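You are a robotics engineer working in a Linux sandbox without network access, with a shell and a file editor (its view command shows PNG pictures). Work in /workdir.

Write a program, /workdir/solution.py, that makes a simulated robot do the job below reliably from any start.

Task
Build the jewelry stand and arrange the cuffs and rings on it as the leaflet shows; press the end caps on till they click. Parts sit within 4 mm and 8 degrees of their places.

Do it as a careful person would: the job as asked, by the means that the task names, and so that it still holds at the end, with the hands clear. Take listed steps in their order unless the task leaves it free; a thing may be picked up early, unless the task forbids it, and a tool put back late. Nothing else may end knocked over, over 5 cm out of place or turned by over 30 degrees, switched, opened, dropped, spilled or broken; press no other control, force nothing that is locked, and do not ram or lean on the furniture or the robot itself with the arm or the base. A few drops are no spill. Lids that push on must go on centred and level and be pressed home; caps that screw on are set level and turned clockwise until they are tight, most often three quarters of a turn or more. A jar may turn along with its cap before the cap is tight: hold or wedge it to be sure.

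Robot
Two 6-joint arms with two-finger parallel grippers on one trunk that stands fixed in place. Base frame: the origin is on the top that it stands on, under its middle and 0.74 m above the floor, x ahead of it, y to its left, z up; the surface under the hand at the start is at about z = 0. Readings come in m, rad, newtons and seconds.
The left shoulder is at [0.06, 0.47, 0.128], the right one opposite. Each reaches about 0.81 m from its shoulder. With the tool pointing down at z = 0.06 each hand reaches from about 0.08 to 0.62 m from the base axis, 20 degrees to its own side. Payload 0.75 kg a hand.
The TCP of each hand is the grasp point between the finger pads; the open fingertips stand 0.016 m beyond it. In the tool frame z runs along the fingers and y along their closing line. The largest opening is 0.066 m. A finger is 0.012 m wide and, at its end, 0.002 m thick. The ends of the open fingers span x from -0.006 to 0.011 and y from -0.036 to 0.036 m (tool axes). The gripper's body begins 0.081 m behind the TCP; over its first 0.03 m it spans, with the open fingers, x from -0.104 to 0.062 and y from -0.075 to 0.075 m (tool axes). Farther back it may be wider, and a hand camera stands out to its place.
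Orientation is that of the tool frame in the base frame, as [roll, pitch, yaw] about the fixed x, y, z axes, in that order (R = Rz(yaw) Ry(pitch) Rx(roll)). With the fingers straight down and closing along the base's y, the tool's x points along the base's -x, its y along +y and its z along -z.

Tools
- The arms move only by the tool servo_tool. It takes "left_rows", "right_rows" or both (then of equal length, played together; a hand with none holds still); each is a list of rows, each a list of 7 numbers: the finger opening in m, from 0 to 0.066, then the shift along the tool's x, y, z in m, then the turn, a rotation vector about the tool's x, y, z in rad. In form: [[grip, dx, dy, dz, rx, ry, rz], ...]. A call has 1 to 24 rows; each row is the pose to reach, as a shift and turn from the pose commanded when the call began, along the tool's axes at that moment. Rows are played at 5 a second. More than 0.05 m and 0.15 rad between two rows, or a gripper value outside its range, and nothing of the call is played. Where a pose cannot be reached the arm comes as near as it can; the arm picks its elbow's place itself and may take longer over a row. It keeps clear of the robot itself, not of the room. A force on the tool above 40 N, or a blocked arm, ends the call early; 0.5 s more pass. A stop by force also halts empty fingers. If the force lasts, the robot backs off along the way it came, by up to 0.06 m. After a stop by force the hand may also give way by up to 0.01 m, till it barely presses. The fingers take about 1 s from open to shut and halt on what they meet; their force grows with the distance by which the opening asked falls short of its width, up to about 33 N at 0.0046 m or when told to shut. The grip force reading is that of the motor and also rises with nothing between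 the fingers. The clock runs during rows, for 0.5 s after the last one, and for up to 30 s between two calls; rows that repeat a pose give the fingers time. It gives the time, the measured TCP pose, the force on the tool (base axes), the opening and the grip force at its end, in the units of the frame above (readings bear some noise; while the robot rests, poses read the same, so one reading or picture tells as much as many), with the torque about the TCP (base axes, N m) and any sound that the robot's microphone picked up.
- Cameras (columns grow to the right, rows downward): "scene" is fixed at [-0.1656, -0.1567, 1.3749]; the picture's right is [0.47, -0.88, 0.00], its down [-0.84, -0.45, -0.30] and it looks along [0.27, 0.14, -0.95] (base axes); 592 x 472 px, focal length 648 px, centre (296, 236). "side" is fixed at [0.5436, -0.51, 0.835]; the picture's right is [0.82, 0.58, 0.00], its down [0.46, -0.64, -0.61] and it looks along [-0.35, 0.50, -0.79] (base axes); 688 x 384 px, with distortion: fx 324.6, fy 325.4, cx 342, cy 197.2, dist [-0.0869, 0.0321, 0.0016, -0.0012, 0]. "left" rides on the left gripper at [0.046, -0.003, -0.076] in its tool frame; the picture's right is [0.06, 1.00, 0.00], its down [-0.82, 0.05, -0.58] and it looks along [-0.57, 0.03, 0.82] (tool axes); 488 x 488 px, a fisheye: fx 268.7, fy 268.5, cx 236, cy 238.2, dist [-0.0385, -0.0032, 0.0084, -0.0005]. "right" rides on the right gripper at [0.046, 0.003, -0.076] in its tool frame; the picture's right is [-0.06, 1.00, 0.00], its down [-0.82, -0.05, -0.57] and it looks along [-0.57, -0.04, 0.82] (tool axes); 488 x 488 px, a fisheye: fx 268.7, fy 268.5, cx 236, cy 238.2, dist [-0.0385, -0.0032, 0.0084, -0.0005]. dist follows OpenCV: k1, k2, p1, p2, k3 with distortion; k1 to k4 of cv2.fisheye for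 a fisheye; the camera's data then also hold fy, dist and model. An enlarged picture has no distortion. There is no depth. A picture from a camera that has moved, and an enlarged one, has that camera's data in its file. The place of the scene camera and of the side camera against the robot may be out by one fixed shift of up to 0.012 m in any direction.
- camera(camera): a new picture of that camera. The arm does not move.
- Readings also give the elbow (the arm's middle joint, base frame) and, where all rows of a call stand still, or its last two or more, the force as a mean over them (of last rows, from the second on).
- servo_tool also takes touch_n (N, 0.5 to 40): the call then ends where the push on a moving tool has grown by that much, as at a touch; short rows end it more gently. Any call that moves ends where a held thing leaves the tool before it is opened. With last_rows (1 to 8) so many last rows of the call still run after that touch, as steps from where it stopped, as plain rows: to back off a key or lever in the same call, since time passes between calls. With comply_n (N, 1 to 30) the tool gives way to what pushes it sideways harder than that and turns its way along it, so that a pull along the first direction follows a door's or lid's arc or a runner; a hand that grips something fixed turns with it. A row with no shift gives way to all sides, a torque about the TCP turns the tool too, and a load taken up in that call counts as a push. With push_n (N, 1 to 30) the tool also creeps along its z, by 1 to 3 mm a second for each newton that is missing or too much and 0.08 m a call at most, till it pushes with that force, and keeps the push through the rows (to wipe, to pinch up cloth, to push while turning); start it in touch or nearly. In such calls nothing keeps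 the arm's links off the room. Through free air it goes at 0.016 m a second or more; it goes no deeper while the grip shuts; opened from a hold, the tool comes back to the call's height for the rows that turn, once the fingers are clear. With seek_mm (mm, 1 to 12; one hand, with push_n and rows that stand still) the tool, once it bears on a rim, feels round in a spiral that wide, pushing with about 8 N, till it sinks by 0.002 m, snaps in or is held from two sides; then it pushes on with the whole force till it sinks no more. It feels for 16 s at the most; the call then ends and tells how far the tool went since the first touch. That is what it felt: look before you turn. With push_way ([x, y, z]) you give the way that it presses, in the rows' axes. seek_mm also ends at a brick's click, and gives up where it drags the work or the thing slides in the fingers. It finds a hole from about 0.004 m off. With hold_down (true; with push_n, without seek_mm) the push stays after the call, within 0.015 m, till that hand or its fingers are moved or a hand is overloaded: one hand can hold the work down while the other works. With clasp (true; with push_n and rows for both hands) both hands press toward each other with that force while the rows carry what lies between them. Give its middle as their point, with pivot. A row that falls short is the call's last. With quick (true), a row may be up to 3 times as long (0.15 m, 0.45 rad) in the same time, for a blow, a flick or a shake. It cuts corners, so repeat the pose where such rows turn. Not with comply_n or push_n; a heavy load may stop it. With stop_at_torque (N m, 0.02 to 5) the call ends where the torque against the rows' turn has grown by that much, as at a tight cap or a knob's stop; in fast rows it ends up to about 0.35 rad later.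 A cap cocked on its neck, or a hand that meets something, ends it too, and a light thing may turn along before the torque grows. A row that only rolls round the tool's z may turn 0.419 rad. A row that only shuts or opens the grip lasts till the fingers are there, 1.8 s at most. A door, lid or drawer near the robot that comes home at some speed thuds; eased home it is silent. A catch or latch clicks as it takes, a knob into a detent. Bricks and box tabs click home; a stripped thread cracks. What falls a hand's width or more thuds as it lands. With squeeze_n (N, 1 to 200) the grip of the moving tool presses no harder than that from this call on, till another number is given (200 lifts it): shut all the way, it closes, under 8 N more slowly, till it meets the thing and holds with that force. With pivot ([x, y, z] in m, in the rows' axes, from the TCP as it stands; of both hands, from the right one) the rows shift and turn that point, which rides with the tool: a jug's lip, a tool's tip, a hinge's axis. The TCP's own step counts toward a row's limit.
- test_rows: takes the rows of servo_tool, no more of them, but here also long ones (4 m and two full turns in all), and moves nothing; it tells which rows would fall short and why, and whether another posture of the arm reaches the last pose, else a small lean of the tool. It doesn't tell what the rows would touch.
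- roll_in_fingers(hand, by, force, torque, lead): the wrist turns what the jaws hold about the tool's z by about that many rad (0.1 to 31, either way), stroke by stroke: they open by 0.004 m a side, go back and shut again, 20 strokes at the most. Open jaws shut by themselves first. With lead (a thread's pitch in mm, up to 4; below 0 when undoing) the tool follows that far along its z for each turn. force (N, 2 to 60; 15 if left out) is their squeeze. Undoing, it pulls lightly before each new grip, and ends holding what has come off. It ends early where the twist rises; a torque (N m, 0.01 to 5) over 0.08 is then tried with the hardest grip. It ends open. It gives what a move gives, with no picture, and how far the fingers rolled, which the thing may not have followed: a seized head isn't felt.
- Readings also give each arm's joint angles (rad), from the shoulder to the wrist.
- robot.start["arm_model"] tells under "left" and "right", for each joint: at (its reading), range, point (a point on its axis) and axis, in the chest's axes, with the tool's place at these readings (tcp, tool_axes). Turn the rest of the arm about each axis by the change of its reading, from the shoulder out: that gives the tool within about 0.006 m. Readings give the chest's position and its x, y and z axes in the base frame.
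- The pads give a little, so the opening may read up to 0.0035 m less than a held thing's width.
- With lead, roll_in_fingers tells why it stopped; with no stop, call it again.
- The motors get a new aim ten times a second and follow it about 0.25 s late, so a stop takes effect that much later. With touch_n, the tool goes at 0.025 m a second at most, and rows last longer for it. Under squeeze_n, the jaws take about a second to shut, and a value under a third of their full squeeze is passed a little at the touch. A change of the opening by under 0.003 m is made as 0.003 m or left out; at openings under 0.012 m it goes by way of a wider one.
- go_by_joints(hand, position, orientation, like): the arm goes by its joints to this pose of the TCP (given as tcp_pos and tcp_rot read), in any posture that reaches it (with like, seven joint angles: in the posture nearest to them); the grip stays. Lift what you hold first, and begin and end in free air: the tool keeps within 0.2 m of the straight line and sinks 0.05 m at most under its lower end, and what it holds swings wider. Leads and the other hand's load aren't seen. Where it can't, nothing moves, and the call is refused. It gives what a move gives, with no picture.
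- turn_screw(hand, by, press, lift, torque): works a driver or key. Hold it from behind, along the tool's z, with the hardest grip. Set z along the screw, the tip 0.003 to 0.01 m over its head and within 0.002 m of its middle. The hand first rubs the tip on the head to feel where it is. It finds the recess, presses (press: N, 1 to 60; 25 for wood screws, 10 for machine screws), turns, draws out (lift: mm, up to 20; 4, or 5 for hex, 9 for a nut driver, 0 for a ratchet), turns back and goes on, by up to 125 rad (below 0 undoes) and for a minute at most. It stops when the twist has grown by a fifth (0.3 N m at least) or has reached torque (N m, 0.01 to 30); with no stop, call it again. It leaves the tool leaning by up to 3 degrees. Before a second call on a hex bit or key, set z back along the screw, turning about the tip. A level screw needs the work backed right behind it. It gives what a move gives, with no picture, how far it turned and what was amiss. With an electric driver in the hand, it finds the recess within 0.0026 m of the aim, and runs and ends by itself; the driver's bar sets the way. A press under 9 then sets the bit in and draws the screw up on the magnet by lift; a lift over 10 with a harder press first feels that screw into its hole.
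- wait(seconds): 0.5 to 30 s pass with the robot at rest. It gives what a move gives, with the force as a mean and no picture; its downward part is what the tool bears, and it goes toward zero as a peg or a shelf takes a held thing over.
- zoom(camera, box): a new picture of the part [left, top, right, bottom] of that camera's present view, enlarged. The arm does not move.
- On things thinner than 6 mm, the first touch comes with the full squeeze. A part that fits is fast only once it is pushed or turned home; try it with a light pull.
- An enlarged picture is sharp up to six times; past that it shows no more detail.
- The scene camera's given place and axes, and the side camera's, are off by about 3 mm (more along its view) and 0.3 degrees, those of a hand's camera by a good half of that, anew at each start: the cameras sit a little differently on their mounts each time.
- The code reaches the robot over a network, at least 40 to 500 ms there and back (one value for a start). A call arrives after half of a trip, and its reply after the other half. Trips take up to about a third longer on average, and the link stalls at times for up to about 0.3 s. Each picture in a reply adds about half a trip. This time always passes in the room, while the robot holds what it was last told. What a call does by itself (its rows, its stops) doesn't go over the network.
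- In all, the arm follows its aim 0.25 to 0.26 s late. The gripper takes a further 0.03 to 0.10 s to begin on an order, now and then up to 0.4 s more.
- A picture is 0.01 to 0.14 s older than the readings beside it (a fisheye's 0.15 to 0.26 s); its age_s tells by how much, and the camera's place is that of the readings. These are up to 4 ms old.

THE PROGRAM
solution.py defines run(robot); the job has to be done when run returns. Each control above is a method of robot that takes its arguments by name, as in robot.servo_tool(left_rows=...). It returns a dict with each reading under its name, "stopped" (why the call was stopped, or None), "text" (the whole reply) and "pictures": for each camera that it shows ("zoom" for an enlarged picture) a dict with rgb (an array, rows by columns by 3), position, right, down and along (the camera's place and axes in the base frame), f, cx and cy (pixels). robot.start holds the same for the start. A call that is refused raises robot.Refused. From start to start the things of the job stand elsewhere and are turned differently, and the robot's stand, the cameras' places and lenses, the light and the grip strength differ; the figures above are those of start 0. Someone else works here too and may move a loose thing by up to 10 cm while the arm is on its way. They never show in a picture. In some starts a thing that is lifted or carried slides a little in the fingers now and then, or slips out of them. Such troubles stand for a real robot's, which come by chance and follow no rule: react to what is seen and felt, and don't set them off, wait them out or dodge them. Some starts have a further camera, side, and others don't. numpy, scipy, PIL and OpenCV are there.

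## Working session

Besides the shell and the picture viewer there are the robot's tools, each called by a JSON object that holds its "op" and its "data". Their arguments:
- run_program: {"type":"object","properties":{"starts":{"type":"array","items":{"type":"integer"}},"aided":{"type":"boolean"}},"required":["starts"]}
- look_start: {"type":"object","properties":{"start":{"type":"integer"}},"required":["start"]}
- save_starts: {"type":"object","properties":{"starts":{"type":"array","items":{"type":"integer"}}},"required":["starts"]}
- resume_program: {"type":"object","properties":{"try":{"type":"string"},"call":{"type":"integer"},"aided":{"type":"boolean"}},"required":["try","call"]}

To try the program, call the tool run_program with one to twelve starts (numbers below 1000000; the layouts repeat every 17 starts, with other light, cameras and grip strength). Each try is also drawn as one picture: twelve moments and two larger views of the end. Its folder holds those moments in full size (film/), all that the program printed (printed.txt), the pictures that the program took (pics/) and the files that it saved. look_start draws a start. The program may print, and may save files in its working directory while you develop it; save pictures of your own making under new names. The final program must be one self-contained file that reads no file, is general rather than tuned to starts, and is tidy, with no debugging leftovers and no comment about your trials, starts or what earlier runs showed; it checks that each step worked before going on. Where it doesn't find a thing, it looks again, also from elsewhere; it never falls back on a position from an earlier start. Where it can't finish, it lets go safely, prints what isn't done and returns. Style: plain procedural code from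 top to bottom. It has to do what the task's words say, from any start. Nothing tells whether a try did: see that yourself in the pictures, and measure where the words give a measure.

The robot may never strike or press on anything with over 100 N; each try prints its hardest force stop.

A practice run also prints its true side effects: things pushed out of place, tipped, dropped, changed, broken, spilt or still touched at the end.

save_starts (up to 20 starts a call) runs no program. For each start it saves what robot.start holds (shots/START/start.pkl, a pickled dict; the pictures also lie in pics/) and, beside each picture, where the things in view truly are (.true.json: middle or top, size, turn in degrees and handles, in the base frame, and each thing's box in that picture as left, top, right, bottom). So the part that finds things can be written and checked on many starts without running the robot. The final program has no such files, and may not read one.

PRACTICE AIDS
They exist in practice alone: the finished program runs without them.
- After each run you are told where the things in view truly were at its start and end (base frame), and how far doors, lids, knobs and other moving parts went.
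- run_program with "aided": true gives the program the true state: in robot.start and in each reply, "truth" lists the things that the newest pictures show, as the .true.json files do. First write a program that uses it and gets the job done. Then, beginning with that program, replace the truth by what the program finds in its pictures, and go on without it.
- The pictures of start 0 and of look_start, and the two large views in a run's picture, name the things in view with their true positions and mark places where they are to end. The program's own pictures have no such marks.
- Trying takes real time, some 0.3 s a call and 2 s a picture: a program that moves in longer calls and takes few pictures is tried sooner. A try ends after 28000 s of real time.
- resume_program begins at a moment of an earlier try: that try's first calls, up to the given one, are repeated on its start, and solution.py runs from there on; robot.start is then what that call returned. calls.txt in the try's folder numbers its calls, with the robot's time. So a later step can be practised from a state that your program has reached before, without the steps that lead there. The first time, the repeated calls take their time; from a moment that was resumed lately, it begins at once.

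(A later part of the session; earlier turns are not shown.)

{"op": "run_program", "data": {"starts": [1062,1054,1060,1066,1067,1068,1069,1070,1071,1072,1073,1074], "aided": true}}

```text
start 1062: the program ran to its end; ended at 1460 s after 941 calls; force stops 0; side effects: none; picture: runs/031_start1062/film.png
truly, at the start (base frame, m): walnut upright middle [0.105, 0.146, 0.008], turned 10.0 degrees; walnut upright middle [0.243, 0.083, 0.064], turned 108.0 degrees; velvet bar middle [0.36, 0.205, 0.025], turned -90.0 degrees; gold cuff middle [0.469, -0.393, 0.033], turned -165.0 degrees; silver cuff middle [0.308, -0.357, 0.033], turned 171.0 degrees; black cuff middle [0.289, -0.432, 0.028], turned 64.0 degrees; teal cuff middle [0.223, -0.246, 0.033], turned 145.0 degrees; ring cone middle [0.45, -0.22, 0.047], turned -90.0 degrees; ring cone middle [0.45, -0.275, 0.047], turned -90.0 degrees; gold ring middle [0.288, -0.196, 0.014], turned 69.0 degrees; red ring middle [0.212, -0.359, 0.014], turned 46.0 degrees; silver ring middle [0.232, -0.105, 0.014], turned -31.0 degrees; green ring middle [0.245, -0.179, 0.014], turned -46.0 degrees; pink earring dish middle [0.179, -0.041, 0.021], turned -168.0 degrees; brass end cap middle [0.311, 0.119, 0.016], turned 152.0 degrees; brass end cap middle [0.211, 0.27, 0.016], turned 101.0 degrees
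truly, at the end (base frame, m): walnut upright middle [0.41, 0.046, 0.071], turned 90.0 degrees; walnut upright middle [0.411, -0.126, 0.071], turned 90.0 degrees; velvet bar middle [0.41, -0.041, 0.098], turned -90.0 degrees; gold cuff middle [0.412, 0.014, 0.093], turned -90.0 degrees; silver cuff middle [0.412, -0.021, 0.093], turned 90.0 degrees; black cuff middle [0.412, -0.058, 0.093], turned -90.0 degrees; teal cuff middle [0.411, -0.095, 0.093], turned 90.0 degrees; ring cone middle [0.333, -0.12, 0.049], turned -107.0 degrees; ring cone middle [0.333, -0.065, 0.049], turned -150.0 degrees; gold ring middle [0.333, -0.066, 0.034], turned -21.0 degrees; red ring middle [0.333, -0.065, 0.043], turned -31.0 degrees; silver ring middle [0.332, -0.12, 0.034], turned -15.0 degrees; green ring middle [0.333, -0.12, 0.043], turned 14.0 degrees; pink earring dish middle [0.34, 0.019, 0.029], turned -17.0 degrees; brass end cap middle [0.411, -0.126, 0.123], turned 90.0 degrees; brass end cap middle [0.41, 0.046, 0.123], turned -90.0 degrees
Setback: the right arm was stopped: stopped in row 13 (right hand): the held thing left the tool; the commanded pose is now the measured one
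solution.py:1963: UserWarning: Gimbal lock detected. Setting third angle to zero since it is not possible to uniquely determine all angles.
  f=globals()[name]; globals()[name]=lambda *a,**k:w(f,*a,**k)
Setback: what was taken for the gold ring is the silver ring
Done: both caps clicked, and all parts are in their places.

start 1054: the program ran to its end; ended at 1795 s after 953 calls; force stops 0; side effects: none; picture: runs/031_start1054/film.png
truly, at the start (base frame, m): walnut upright middle [0.299, 0.368, 0.064], turned 59.0 degrees; walnut upright middle [0.433, 0.373, 0.064], turned 38.0 degrees; velvet bar middle [0.36, 0.305, 0.025], turned -90.0 degrees; gold cuff middle [0.356, -0.174, 0.033], turned -170.0 degrees; silver cuff middle [0.269, 0.055, 0.033], turned -164.0 degrees; black cuff middle [0.315, -0.197, 0.033], turned 0.0 degrees; teal cuff middle [0.17, -0.197, 0.028], turned 108.0 degrees; ring cone middle [0.45, -0.12, 0.047], turned -90.0 degrees; ring cone middle [0.45, -0.175, 0.047], turned -90.0 degrees; gold ring middle [0.335, -0.289, 0.014], turned -168.0 degrees; red ring middle [0.446, -0.309, 0.014], turned -136.0 degrees; silver ring middle [0.152, 0.01, 0.005], turned 13.0 degrees; green ring middle [0.173, -0.25, 0.005], turned -41.0 degrees; pink earring dish middle [0.251, 0.257, 0.022], turned -106.0 degrees; brass end cap middle [0.163, 0.239, 0.012], turned 133.0 degrees; brass end cap middle [0.216, 0.347, 0.016], turned 165.0 degrees
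truly, at the end (base frame, m): walnut upright middle [0.41, 0.146, 0.071], turned -90.0 degrees; walnut upright middle [0.41, -0.026, 0.071], turned -90.0 degrees; velvet bar middle [0.41, 0.058, 0.098], turned 90.0 degrees; gold cuff middle [0.411, 0.114, 0.093], turned -90.0 degrees; silver cuff middle [0.412, 0.078, 0.093], turned 90.0 degrees; black cuff middle [0.411, 0.041, 0.093], turned 90.0 degrees; teal cuff middle [0.412, 0.005, 0.093], turned -90.0 degrees; ring cone middle [0.333, -0.02, 0.049], turned -106.0 degrees; ring cone middle [0.333, 0.035, 0.049], turned -131.0 degrees; gold ring middle [0.333, 0.034, 0.034], turned 25.0 degrees; red ring middle [0.333, 0.034, 0.043], turned 80.0 degrees; silver ring middle [0.333, -0.019, 0.034], turned 147.0 degrees; green ring middle [0.332, -0.02, 0.043], turned -80.0 degrees; pink earring dish middle [0.339, 0.119, 0.029], turned 0.0 degrees; brass end cap middle [0.41, 0.146, 0.123], turned -90.0 degrees; brass end cap middle [0.41, -0.026, 0.123], turned -90.0 degrees
Setback: the left arm was stopped: stopped in row 10 (left hand): the held thing left the tool; the commanded pose is now the measured one
Done: both caps clicked, and all parts are in their places.

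start 1060: the program ran to its end; ended at 1505 s after 958 calls; force stops 0; side effects: none; picture: runs/031_start1060/film.png
truly, at the start (base frame, m): walnut upright middle [0.427, 0.283, 0.064], turned -153.0 degrees; walnut upright middle [0.327, 0.177, 0.064], turned -33.0 degrees; velvet bar middle [0.249, 0.298, 0.025], turned -175.0 degrees; gold cuff middle [0.149, -0.094, 0.024], turned -1.0 degrees; silver cuff middle [0.235, -0.365, 0.033], turned -17.0 degrees; black cuff middle [0.166, -0.328, 0.024], turned -174.0 degrees; teal cuff middle [0.165, -0.197, 0.024], turned -176.0 degrees; ring cone middle [0.45, -0.22, 0.047], turned -90.0 degrees; ring cone middle [0.45, -0.275, 0.047], turned -90.0 degrees; gold ring middle [0.213, 0.033, 0.014], turned 100.0 degrees; red ring middle [0.365, -0.304, 0.014], turned 108.0 degrees; silver ring middle [0.33, -0.405, 0.014], turned -25.0 degrees; green ring middle [0.347, -0.212, 0.014], turned -59.0 degrees; pink earring dish middle [0.191, 0.126, 0.022], turned 96.0 degrees; brass end cap middle [0.27, 0.122, 0.016], turned 104.0 degrees; brass end cap middle [0.195, 0.19, 0.016], turned 116.0 degrees
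truly, at the end (base frame, m): walnut upright middle [0.41, 0.046, 0.071], turned 89.0 degrees; walnut upright middle [0.411, -0.126, 0.071], turned -90.0 degrees; velvet bar middle [0.411, -0.039, 0.098], turned -90.0 degrees; gold cuff middle [0.409, 0.014, 0.093], turned -90.0 degrees; silver cuff middle [0.409, -0.024, 0.093], turned -90.0 degrees; black cuff middle [0.409, -0.058, 0.093], turned 90.0 degrees; teal cuff middle [0.41, -0.094, 0.093], turned -90.0 degrees; ring cone middle [0.333, -0.12, 0.049], turned -104.0 degrees; ring cone middle [0.333, -0.065, 0.049], turned -32.0 degrees; gold ring middle [0.333, -0.066, 0.034], turned 71.0 degrees; red ring middle [0.333, -0.065, 0.043], turned 152.0 degrees; silver ring middle [0.333, -0.12, 0.034], turned 137.0 degrees; green ring middle [0.333, -0.121, 0.043], turned 150.0 degrees; pink earring dish middle [0.34, 0.019, 0.029], turned -134.0 degrees; brass end cap middle [0.411, -0.126, 0.123], turned 90.0 degrees; brass end cap middle [0.41, 0.046, 0.123], turned -91.0 degrees
Done: both caps clicked, and all parts are in their places.

start 1066: the program ran to its end; ended at 1671 s after 947 calls; force stops 0; side effects: none; picture: runs/031_start1066/film.png
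truly, at the start (base frame, m): walnut upright middle [0.374, 0.235, 0.03], turned 179.0 degrees; walnut upright middle [0.261, 0.33, 0.017], turned 0.0 degrees; velvet bar middle [0.317, 0.369, 0.025], turned -2.0 degrees; gold cuff middle [0.306, -0.288, 0.033], turned -148.0 degrees; silver cuff middle [0.392, -0.273, 0.033], turned 168.0 degrees; black cuff middle [0.147, -0.208, 0.024], turned 150.0 degrees; teal cuff middle [0.286, -0.379, 0.028], turned 45.0 degrees; ring cone middle [0.45, -0.17, 0.047], turned -90.0 degrees; ring cone middle [0.45, -0.225, 0.047], turned -90.0 degrees; gold ring middle [0.236, -0.245, 0.014], turned 41.0 degrees; red ring middle [0.193, -0.16, 0.014], turned -109.0 degrees; silver ring middle [0.468, -0.342, 0.014], turned -92.0 degrees; green ring middle [0.146, -0.118, 0.005], turned 76.0 degrees; pink earring dish middle [0.241, -0.049, 0.022], turned -26.0 degrees; brass end cap middle [0.235, 0.193, 0.016], turned -15.0 degrees; brass end cap middle [0.201, 0.289, 0.016], turned -131.0 degrees
truly, at the end (base frame, m): walnut upright middle [0.41, -0.076, 0.071], turned -90.0 degrees; walnut upright middle [0.41, 0.096, 0.071], turned 90.0 degrees; velvet bar middle [0.41, 0.011, 0.098], turned 90.0 degrees; gold cuff middle [0.413, 0.064, 0.093], turned 90.0 degrees; silver cuff middle [0.41, 0.027, 0.093], turned -90.0 degrees; black cuff middle [0.411, -0.008, 0.093], turned -90.0 degrees; teal cuff middle [0.411, -0.044, 0.093], turned -90.0 degrees; ring cone middle [0.333, -0.07, 0.049], turned -106.0 degrees; ring cone middle [0.333, -0.015, 0.049], turned -136.0 degrees; gold ring middle [0.334, -0.015, 0.034], turned -48.0 degrees; red ring middle [0.333, -0.015, 0.043], turned 114.0 degrees; silver ring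 middle [0.333, -0.07, 0.034], turned 90.0 degrees; green ring middle [0.333, -0.07, 0.043], turned 151.0 degrees; pink earring dish middle [0.34, 0.069, 0.029], turned 5.0 degrees; brass end cap middle [0.41, -0.076, 0.123], turned -90.0 degrees; brass end cap middle [0.41, 0.096, 0.123], turned -90.0 degrees
Done: both caps clicked, and all parts are in their places.

start 1067: the program ran to its end; ended at 1434 s after 879 calls; force stops 0; side effects: none; picture: runs/031_start1067/film.png
truly, at the start (base frame, m): walnut upright middle [0.204, 0.262, 0.064], turned -75.0 degrees; walnut upright middle [0.284, 0.398, 0.064], turned 87.0 degrees; velvet bar middle [0.36, 0.305, 0.025], turned -90.0 degrees; gold cuff middle [0.385, -0.151, 0.033], turned -73.0 degrees; silver cuff middle [0.235, 0.187, 0.033], turned 36.0 degrees; black cuff middle [0.273, -0.083, 0.033], turned -179.0 degrees; teal cuff middle [0.192, -0.152, 0.028], turned -94.0 degrees; ring cone middle [0.45, -0.12, 0.047], turned -90.0 degrees; ring cone middle [0.45, -0.175, 0.047], turned -90.0 degrees; gold ring middle [0.187, -0.28, 0.014], turned 42.0 degrees; red ring middle [0.301, -0.32, 0.014], turned -32.0 degrees; silver ring middle [0.434, -0.316, 0.014], turned 121.0 degrees; green ring middle [0.474, -0.211, 0.014], turned -97.0 degrees; pink earring dish middle [0.174, 0.057, 0.019], turned -152.0 degrees; brass end cap middle [0.163, 0.189, 0.012], turned -81.0 degrees; brass end cap middle [0.228, 0.404, 0.016], turned -54.0 degrees
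truly, at the end (base frame, m): walnut upright middle [0.41, 0.146, 0.071], turned -90.0 degrees; walnut upright middle [0.41, -0.026, 0.071], turned -90.0 degrees; velvet bar middle [0.409, 0.059, 0.098], turned -90.0 degrees; gold cuff middle [0.408, 0.115, 0.093], turned -90.0 degrees; silver cuff middle [0.41, 0.078, 0.093], turned -90.0 degrees; black cuff middle [0.411, 0.041, 0.093], turned -90.0 degrees; teal cuff middle [0.411, 0.006, 0.093], turned 90.0 degrees; ring cone middle [0.333, -0.02, 0.049], turned -107.0 degrees; ring cone middle [0.333, 0.035, 0.049], turned -129.0 degrees; gold ring middle [0.333, 0.036, 0.034], turned -166.0 degrees; red ring middle [0.332, 0.036, 0.043], turned 131.0 degrees; silver ring middle [0.333, -0.021, 0.034], turned -118.0 degrees; green ring middle [0.332, -0.02, 0.043], turned 99.0 degrees; pink earring dish middle [0.339, 0.119, 0.029], turned -4.0 degrees; brass end cap middle [0.41, -0.026, 0.123], turned 90.0 degrees; brass end cap middle [0.41, 0.146, 0.123], turned -90.0 degrees
Setback: the left arm was stopped: stopped in row 6 (left hand): the held thing left the tool; the commanded pose is now the measured one
Done: both caps clicked, and all parts are in their places.

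start 1068: the program ran to its end; ended at 1424 s after 914 calls; force stops 0; side effects: none; picture: runs/031_start1068/film.png
truly, at the start (base frame, m): walnut upright middle [0.188, 0.187, 0.064], turned 0.0 degrees; walnut upright middle [0.232, 0.361, 0.064], turned -106.0 degrees; velvet bar middle [0.36, 0.255, 0.025], turned -90.0 degrees; gold cuff middle [0.414, -0.37, 0.028], turned -159.0 degrees; silver cuff middle [0.157, -0.206, 0.024], turned 95.0 degrees; black cuff middle [0.213, -0.357, 0.033], turned -71.0 degrees; teal cuff middle [0.278, -0.251, 0.033], turned 89.0 degrees; ring cone middle [0.45, -0.17, 0.047], turned -90.0 degrees; ring cone middle [0.45, -0.225, 0.047], turned -90.0 degrees; gold ring middle [0.221, 0.113, 0.014], turned 22.0 degrees; red ring middle [0.385, -0.237, 0.014], turned -177.0 degrees; silver ring middle [0.177, -0.115, 0.01], turned 72.0 degrees; green ring middle [0.292, -0.217, 0.014], turned -100.0 degrees; pink earring dish middle [0.196, -0.035, 0.022], turned 102.0 degrees; brass end cap middle [0.188, 0.288, 0.016], turned -67.0 degrees; brass end cap middle [0.404, 0.359, 0.016], turned -168.0 degrees
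truly, at the end (base frame, m): walnut upright middle [0.411, -0.076, 0.071], turned -90.0 degrees; walnut upright middle [0.411, 0.096, 0.071], turned 90.0 degrees; velvet bar middle [0.411, 0.01, 0.098], turned 90.0 degrees; gold cuff middle [0.412, 0.065, 0.093], turned -90.0 degrees; silver cuff middle [0.411, 0.027, 0.093], turned -90.0 degrees; black cuff middle [0.412, -0.007, 0.093], turned 90.0 degrees; teal cuff middle [0.411, -0.045, 0.093], turned -90.0 degrees; ring cone middle [0.333, -0.07, 0.049], turned -107.0 degrees; ring cone middle [0.333, -0.015, 0.049], turned -135.0 degrees; gold ring middle [0.333, -0.015, 0.034], turned -54.0 degrees; red ring middle [0.332, -0.015, 0.043], turned -179.0 degrees; silver ring middle [0.332, -0.071, 0.034], turned -63.0 degrees; green ring middle [0.333, -0.071, 0.043], turned 22.0 degrees; pink earring dish middle [0.339, 0.07, 0.029], turned 162.0 degrees; brass end cap middle [0.411, -0.076, 0.123], turned 90.0 degrees; brass end cap middle [0.411, 0.096, 0.123], turned -90.0 degrees
Done: both caps clicked, and all parts are in their places.

start 1069: the program ran to its end; ended at 1395 s after 888 calls; force stops 0; side effects: none; picture: runs/031_start1069/film.png
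truly, at the start (base frame, m): walnut upright middle [0.398, 0.313, 0.064], turned 170.0 degrees; walnut upright middle [0.333, 0.3, 0.064], turned 166.0 degrees; velvet bar middle [0.059, 0.139, 0.016], turned 97.0 degrees; gold cuff middle [0.21, -0.256, 0.033], turned -120.0 degrees; silver cuff middle [0.267, -0.318, 0.028], turned 173.0 degrees; black cuff middle [0.159, -0.021, 0.024], turned 86.0 degrees; teal cuff middle [0.394, -0.341, 0.028], turned -40.0 degrees; ring cone middle [0.45, -0.12, 0.047], turned -90.0 degrees; ring cone middle [0.45, -0.175, 0.047], turned -90.0 degrees; gold ring middle [0.46, -0.26, 0.014], turned 7.0 degrees; red ring middle [0.331, -0.125, 0.014], turned -167.0 degrees; silver ring middle [0.24, -0.122, 0.014], turned -166.0 degrees; green ring middle [0.447, -0.21, 0.014], turned 16.0 degrees; pink earring dish middle [0.246, 0.013, 0.022], turned 93.0 degrees; brass end cap middle [0.243, -0.052, 0.016], turned -71.0 degrees; brass end cap middle [0.257, 0.38, 0.016], turned 168.0 degrees
truly, at the end (base frame, m): walnut upright middle [0.41, 0.146, 0.071], turned 90.0 degrees; walnut upright middle [0.41, -0.026, 0.071], turned 90.0 degrees; velvet bar middle [0.41, 0.06, 0.098], turned -90.0 degrees; gold cuff middle [0.412, 0.114, 0.093], turned 90.0 degrees; silver cuff middle [0.411, 0.077, 0.093], turned 90.0 degrees; black cuff middle [0.411, 0.043, 0.093], turned 90.0 degrees; teal cuff middle [0.412, 0.006, 0.093], turned -91.0 degrees; ring cone middle [0.333, -0.02, 0.049], turned -108.0 degrees; ring cone middle [0.333, 0.035, 0.049], turned -146.0 degrees; gold ring middle [0.332, 0.035, 0.034], turned -112.0 degrees; red ring middle [0.332, 0.034, 0.043], turned 87.0 degrees; silver ring middle [0.333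, -0.02, 0.034], turned -14.0 degrees; green ring middle [0.332, -0.021, 0.043], turned -28.0 degrees; pink earring dish middle [0.339, 0.119, 0.029], turned 76.0 degrees; brass end cap middle [0.41, -0.026, 0.123], turned -90.0 degrees; brass end cap middle [0.41, 0.146, 0.123], turned 90.0 degrees
Done: both caps clicked, and all parts are in their places.

start 1070: the program ran to its end; ended at 1470 s after 945 calls; force stops 0; side effects: none; picture: runs/031_start1070/film.png
truly, at the start (base frame, m): walnut upright middle [0.289, 0.284, 0.064], turned 162.0 degrees; walnut upright middle [0.439, 0.141, 0.035], turned -168.0 degrees; velvet bar middle [0.363, 0.318, 0.025], turned -93.0 degrees; gold cuff middle [0.181, -0.166, 0.028], turned 120.0 degrees; silver cuff middle [0.427, -0.34, 0.033], turned 54.0 degrees; black cuff middle [0.22, -0.367, 0.033], turned -162.0 degrees; teal cuff middle [0.287, -0.308, 0.033], turned -2.0 degrees; ring cone middle [0.45, -0.22, 0.047], turned -90.0 degrees; ring cone middle [0.45, -0.275, 0.047], turned -90.0 degrees; gold ring middle [0.219, -0.304, 0.014], turned 162.0 degrees; red ring middle [0.412, -0.287, 0.014], turned 87.0 degrees; silver ring middle [0.349, -0.436, 0.01], turned 67.0 degrees; green ring middle [0.283, -0.207, 0.014], turned -73.0 degrees; pink earring dish middle [0.159, -0.285, 0.013], turned -81.0 degrees; brass end cap middle [0.148, 0.033, 0.007], turned 61.0 degrees; brass end cap middle [0.176, 0.175, 0.013], turned 48.0 degrees
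truly, at the end (base frame, m): walnut upright middle [0.41, -0.126, 0.071], turned -90.0 degrees; walnut upright middle [0.41, 0.046, 0.071], turned 90.0 degrees; velvet bar middle [0.411, -0.04, 0.098], turned 90.0 degrees; gold cuff middle [0.409, 0.014, 0.093], turned -90.0 degrees; silver cuff middle [0.409, -0.021, 0.093], turned 90.0 degrees; black cuff middle [0.409, -0.058, 0.093], turned 90.0 degrees; teal cuff middle [0.409, -0.094, 0.093], turned -90.0 degrees; ring cone middle [0.333, -0.065, 0.049], turned -151.0 degrees; ring cone middle [0.333, -0.119, 0.049], turned 109.0 degrees; gold ring middle [0.333, -0.065, 0.034], turned 147.0 degrees; red ring middle [0.332, -0.065, 0.043], turned 87.0 degrees; silver ring middle [0.333, -0.12, 0.034], turned 145.0 degrees; green ring middle [0.334, -0.12, 0.043], turned -58.0 degrees; pink earring dish middle [0.34, 0.021, 0.029], turned 86.0 degrees; brass end cap middle [0.41, -0.126, 0.123], turned 90.0 degrees; brass end cap middle [0.41, 0.046, 0.123], turned 91.0 degrees
Setback: the left arm was stopped: stopped in row 9 (left hand): the held thing left the tool; the commanded pose is now the measured one
solution.py:1963: UserWarning: Gimbal lock detected. Setting third angle to zero since it is not possible to uniquely determine all angles.
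  f=globals()[name]; globals()[name]=lambda *a,**k:w(f,*a,**k)
Setback: the right arm was stopped: stopped in row 5 (right hand): the held thing left the tool; the commanded pose is now the measured one
Done: both caps clicked, and all parts are in their places.

start 1071: the program ran to its end; ended at 1481 s after 888 calls; force stops 0; side effects: none; picture: runs/031_start1071/film.png
truly, at the start (base frame, m): walnut upright middle [0.299, 0.368, 0.064], turned 59.0 degrees; walnut upright middle [0.433, 0.373, 0.064], turned 38.0 degrees; velvet bar middle [0.36, 0.305, 0.025], turned -90.0 degrees; gold cuff middle [0.356, -0.174, 0.033], turned -170.0 degrees; silver cuff middle [0.269, 0.055, 0.033], turned -164.0 degrees; black cuff middle [0.315, -0.197, 0.033], turned 0.0 degrees; teal cuff middle [0.17, -0.197, 0.028], turned 108.0 degrees; ring cone middle [0.45, -0.12, 0.047], turned -90.0 degrees; ring cone middle [0.45, -0.175, 0.047], turned -90.0 degrees; gold ring middle [0.335, -0.289, 0.014], turned -168.0 degrees; red ring middle [0.446, -0.309, 0.014], turned -136.0 degrees; silver ring middle [0.152, 0.01, 0.005], turned 13.0 degrees; green ring middle [0.173, -0.25, 0.005], turned -41.0 degrees; pink earring dish middle [0.251, 0.257, 0.022], turned -106.0 degrees; brass end cap middle [0.163, 0.239, 0.012], turned 133.0 degrees; brass end cap middle [0.216, 0.347, 0.016], turned 165.0 degrees
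truly, at the end (base frame, m): walnut upright middle [0.411, 0.146, 0.071], turned -90.0 degrees; walnut upright middle [0.41, -0.026, 0.071], turned -90.0 degrees; velvet bar middle [0.41, 0.059, 0.098], turned -90.0 degrees; gold cuff middle [0.412, 0.114, 0.093], turned -90.0 degrees; silver cuff middle [0.411, 0.078, 0.093], turned 90.0 degrees; black cuff middle [0.411, 0.042, 0.093], turned 90.0 degrees; teal cuff middle [0.412, 0.006, 0.093], turned -90.0 degrees; ring cone middle [0.333, -0.02, 0.049], turned -105.0 degrees; ring cone middle [0.333, 0.035, 0.049], turned -166.0 degrees; gold ring middle [0.333, 0.035, 0.034], turned 44.0 degrees; red ring middle [0.332, 0.035, 0.043], turned 105.0 degrees; silver ring middle [0.332, -0.019, 0.034], turned 14.0 degrees; green ring middle [0.333, -0.02, 0.043], turned -84.0 degrees; pink earring dish middle [0.339, 0.119, 0.029], turned 15.0 degrees; brass end cap middle [0.411, 0.146, 0.123], turned -89.0 degrees; brass end cap middle [0.41, -0.026, 0.123], turned -90.0 degrees
Done: both caps clicked, and all parts are in their places.

start 1072: the program ran to its end; ended at 1353 s after 828 calls; force stops 0; side effects: none; picture: runs/031_start1072/film.png
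truly, at the start (base frame, m): walnut upright middle [0.349, 0.213, 0.064], turned -122.0 degrees; walnut upright middle [0.28, 0.272, 0.027], turned 10.0 degrees; velvet bar middle [0.346, 0.354, 0.025], turned 159.0 degrees; gold cuff middle [0.318, -0.344, 0.033], turned 30.0 degrees; silver cuff middle [0.177, -0.214, 0.033], turned 162.0 degrees; black cuff middle [0.135, -0.065, 0.028], turned -109.0 degrees; teal cuff middle [0.134, -0.003, 0.028], turned 106.0 degrees; ring cone middle [0.4, -0.17, 0.047], turned -90.0 degrees; ring cone middle [0.4, -0.225, 0.047], turned -90.0 degrees; gold ring middle [0.02, -0.205, 0.005], turned -98.0 degrees; red ring middle [0.248, -0.162, 0.014], turned 28.0 degrees; silver ring middle [0.082, 0.099, 0.005], turned 54.0 degrees; green ring middle [0.17, -0.368, 0.014], turned -62.0 degrees; pink earring dish middle [0.103, -0.154, 0.013], turned 128.0 degrees; brass end cap middle [0.146, 0.262, 0.016], turned 21.0 degrees; brass end cap middle [0.174, 0.333, 0.016], turned 68.0 degrees
truly, at the end (base frame, m): walnut upright middle [0.36, -0.075, 0.071], turned -90.0 degrees; walnut upright middle [0.36, 0.096, 0.071], turned -90.0 degrees; velvet bar middle [0.36, 0.01, 0.098], turned -90.0 degrees; gold cuff middle [0.358, 0.064, 0.093], turned -90.0 degrees; silver cuff middle [0.359, 0.029, 0.093], turned 90.0 degrees; black cuff middle [0.36, -0.008, 0.093], turned 90.0 degrees; teal cuff middle [0.359, -0.044, 0.093], turned 90.0 degrees; ring cone middle [0.283, -0.069, 0.049], turned -109.0 degrees; ring cone middle [0.283, -0.015, 0.049], turned -149.0 degrees; gold ring middle [0.283, -0.015, 0.034], turned 128.0 degrees; red ring middle [0.282, -0.016, 0.043], turned -139.0 degrees; silver ring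 middle [0.283, -0.07, 0.034], turned 9.0 degrees; green ring middle [0.282, -0.07, 0.043], turned 116.0 degrees; pink earring dish middle [0.289, 0.071, 0.029], turned -66.0 degrees; brass end cap middle [0.36, -0.075, 0.123], turned -90.0 degrees; brass end cap middle [0.36, 0.096, 0.123], turned 90.0 degrees
Setback: the gold cap isn't where it was
Done: both caps clicked, and all parts are in their places.

start 1073: the program ran to its end; ended at 1844 s after 1109 calls; force stops 0; side effects: none; picture: runs/031_start1073/film.png
truly, at the start (base frame, m): walnut upright middle [0.275, 0.137, 0.064], turned -175.0 degrees; walnut upright middle [0.13, 0.296, 0.018], turned 81.0 degrees; velvet bar middle [0.385, 0.366, 0.025], turned 155.0 degrees; gold cuff middle [0.309, -0.203, 0.033], turned -24.0 degrees; silver cuff middle [0.156, 0.04, 0.024], turned -154.0 degrees; black cuff middle [0.461, -0.285, 0.033], turned -171.0 degrees; teal cuff middle [0.204, -0.237, 0.033], turned -178.0 degrees; ring cone middle [0.45, -0.17, 0.047], turned -90.0 degrees; ring cone middle [0.45, -0.225, 0.047], turned -90.0 degrees; gold ring middle [0.175, -0.395, 0.005], turned 69.0 degrees; red ring middle [0.098, -0.194, 0.005], turned -3.0 degrees; silver ring middle [0.172, -0.072, 0.005], turned 14.0 degrees; green ring middle [0.417, -0.222, 0.014], turned -85.0 degrees; pink earring dish middle [0.254, -0.081, 0.022], turned 86.0 degrees; brass end cap middle [0.375, 0.16, 0.016], turned 3.0 degrees; brass end cap middle [0.254, 0.335, 0.016], turned -17.0 degrees
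truly, at the end (base frame, m): walnut upright middle [0.41, -0.076, 0.071], turned 90.0 degrees; walnut upright middle [0.41, 0.096, 0.071], turned -90.0 degrees; velvet bar middle [0.41, 0.011, 0.098], turned -90.0 degrees; gold cuff middle [0.412, 0.065, 0.093], turned 90.0 degrees; silver cuff middle [0.41, 0.028, 0.093], turned 90.0 degrees; black cuff middle [0.41, -0.009, 0.093], turned 90.0 degrees; teal cuff middle [0.411, -0.045, 0.093], turned 90.0 degrees; ring cone middle [0.333, -0.07, 0.049], turned -101.0 degrees; ring cone middle [0.333, -0.015, 0.049], turned -133.0 degrees; gold ring middle [0.333, -0.015, 0.034], turned -143.0 degrees; red ring middle [0.332, -0.016, 0.043], turned -122.0 degrees; silver ring middle [0.334, -0.071, 0.034], turned -46.0 degrees; green ring middle [0.334, -0.071, 0.043], turned -128.0 degrees; pink earring dish middle [0.339, 0.069, 0.029], turned 117.0 degrees; brass end cap middle [0.41, 0.096, 0.123], turned 90.0 degrees; brass end cap middle [0.41, -0.076, 0.123], turned 90.0 degrees
Setback: the right arm was stopped: stopped in row 6 (right hand): the held thing left the tool; the commanded pose is now the measured one
Setback: the left arm was stopped: stopped in row 7 (left hand): the held thing left the tool; the commanded pose is now the measured one
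Setback: the right arm was stopped: stopped in row 5 (right hand): the held thing left the tool; the commanded pose is now the measured one
Setback: the black cuff isn't where it was
Setback: the right arm was stopped: stopped in row 7 (right hand): the held thing left the tool; the commanded pose is now the measured one
Done: both caps clicked, and all parts are in their places.

start 1074: the program ran to its end; ended at 1476 s after 975 calls; force stops 0; side effects: none; picture: runs/031_start1074/film.png
truly, at the start (base frame, m): walnut upright middle [0.442, 0.389, 0.064], turned -38.0 degrees; walnut upright middle [0.112, 0.279, 0.008], turned 19.0 degrees; velvet bar middle [0.36, 0.305, 0.025], turned -90.0 degrees; gold cuff middle [0.221, -0.003, 0.033], turned -130.0 degrees; silver cuff middle [0.415, -0.216, 0.033], turned -2.0 degrees; black cuff middle [0.277, -0.117, 0.033], turned -26.0 degrees; teal cuff middle [0.29, -0.263, 0.033], turned -90.0 degrees; ring cone middle [0.45, -0.12, 0.047], turned -90.0 degrees; ring cone middle [0.45, -0.175, 0.047], turned -90.0 degrees; gold ring middle [0.287, -0.344, 0.005], turned 177.0 degrees; red ring middle [0.292, -0.191, 0.014], turned 134.0 degrees; silver ring middle [0.188, -0.138, 0.014], turned 138.0 degrees; green ring middle [0.211, -0.296, 0.014], turned -177.0 degrees; pink earring dish middle [0.174, 0.17, 0.019], turned 153.0 degrees; brass end cap middle [0.209, 0.067, 0.016], turned 47.0 degrees; brass end cap middle [0.235, 0.323, 0.016], turned 81.0 degrees
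truly, at the end (base frame, m): walnut upright middle [0.41, -0.026, 0.071], turned -90.0 degrees; walnut upright middle [0.41, 0.146, 0.071], turned 90.0 degrees; velvet bar middle [0.41, 0.059, 0.098], turned 90.0 degrees; gold cuff middle [0.409, 0.114, 0.093], turned -90.0 degrees; silver cuff middle [0.409, 0.079, 0.093], turned -90.0 degrees; black cuff middle [0.408, 0.04, 0.093], turned 90.0 degrees; teal cuff middle [0.409, 0.005, 0.093], turned 90.0 degrees; ring cone middle [0.333, -0.02, 0.049], turned -104.0 degrees; ring cone middle [0.333, 0.035, 0.049], turned -134.0 degrees; gold ring middle [0.333, 0.035, 0.034], turned -79.0 degrees; red ring middle [0.333, 0.034, 0.043], turned -23.0 degrees; silver ring middle [0.332, -0.02, 0.034], turned -174.0 degrees; green ring middle [0.333, -0.021, 0.043], turned -46.0 degrees; pink earring dish middle [0.339, 0.119, 0.029], turned -53.0 degrees; brass end cap middle [0.41, -0.026, 0.123], turned 90.0 degrees; brass end cap middle [0.41, 0.146, 0.123], turned 90.0 degrees
Setback: the fingers missed the walnut upright
Setback: the fingers missed the walnut upright
solution.py:1963: UserWarning: Gimbal lock detected. Setting third angle to zero since it is not possible to uniquely determine all angles.
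  f=globals()[name]; globals()[name]=lambda *a,**k:w(f,*a,**k)
Done: both caps clicked, and all parts are in their places.
```

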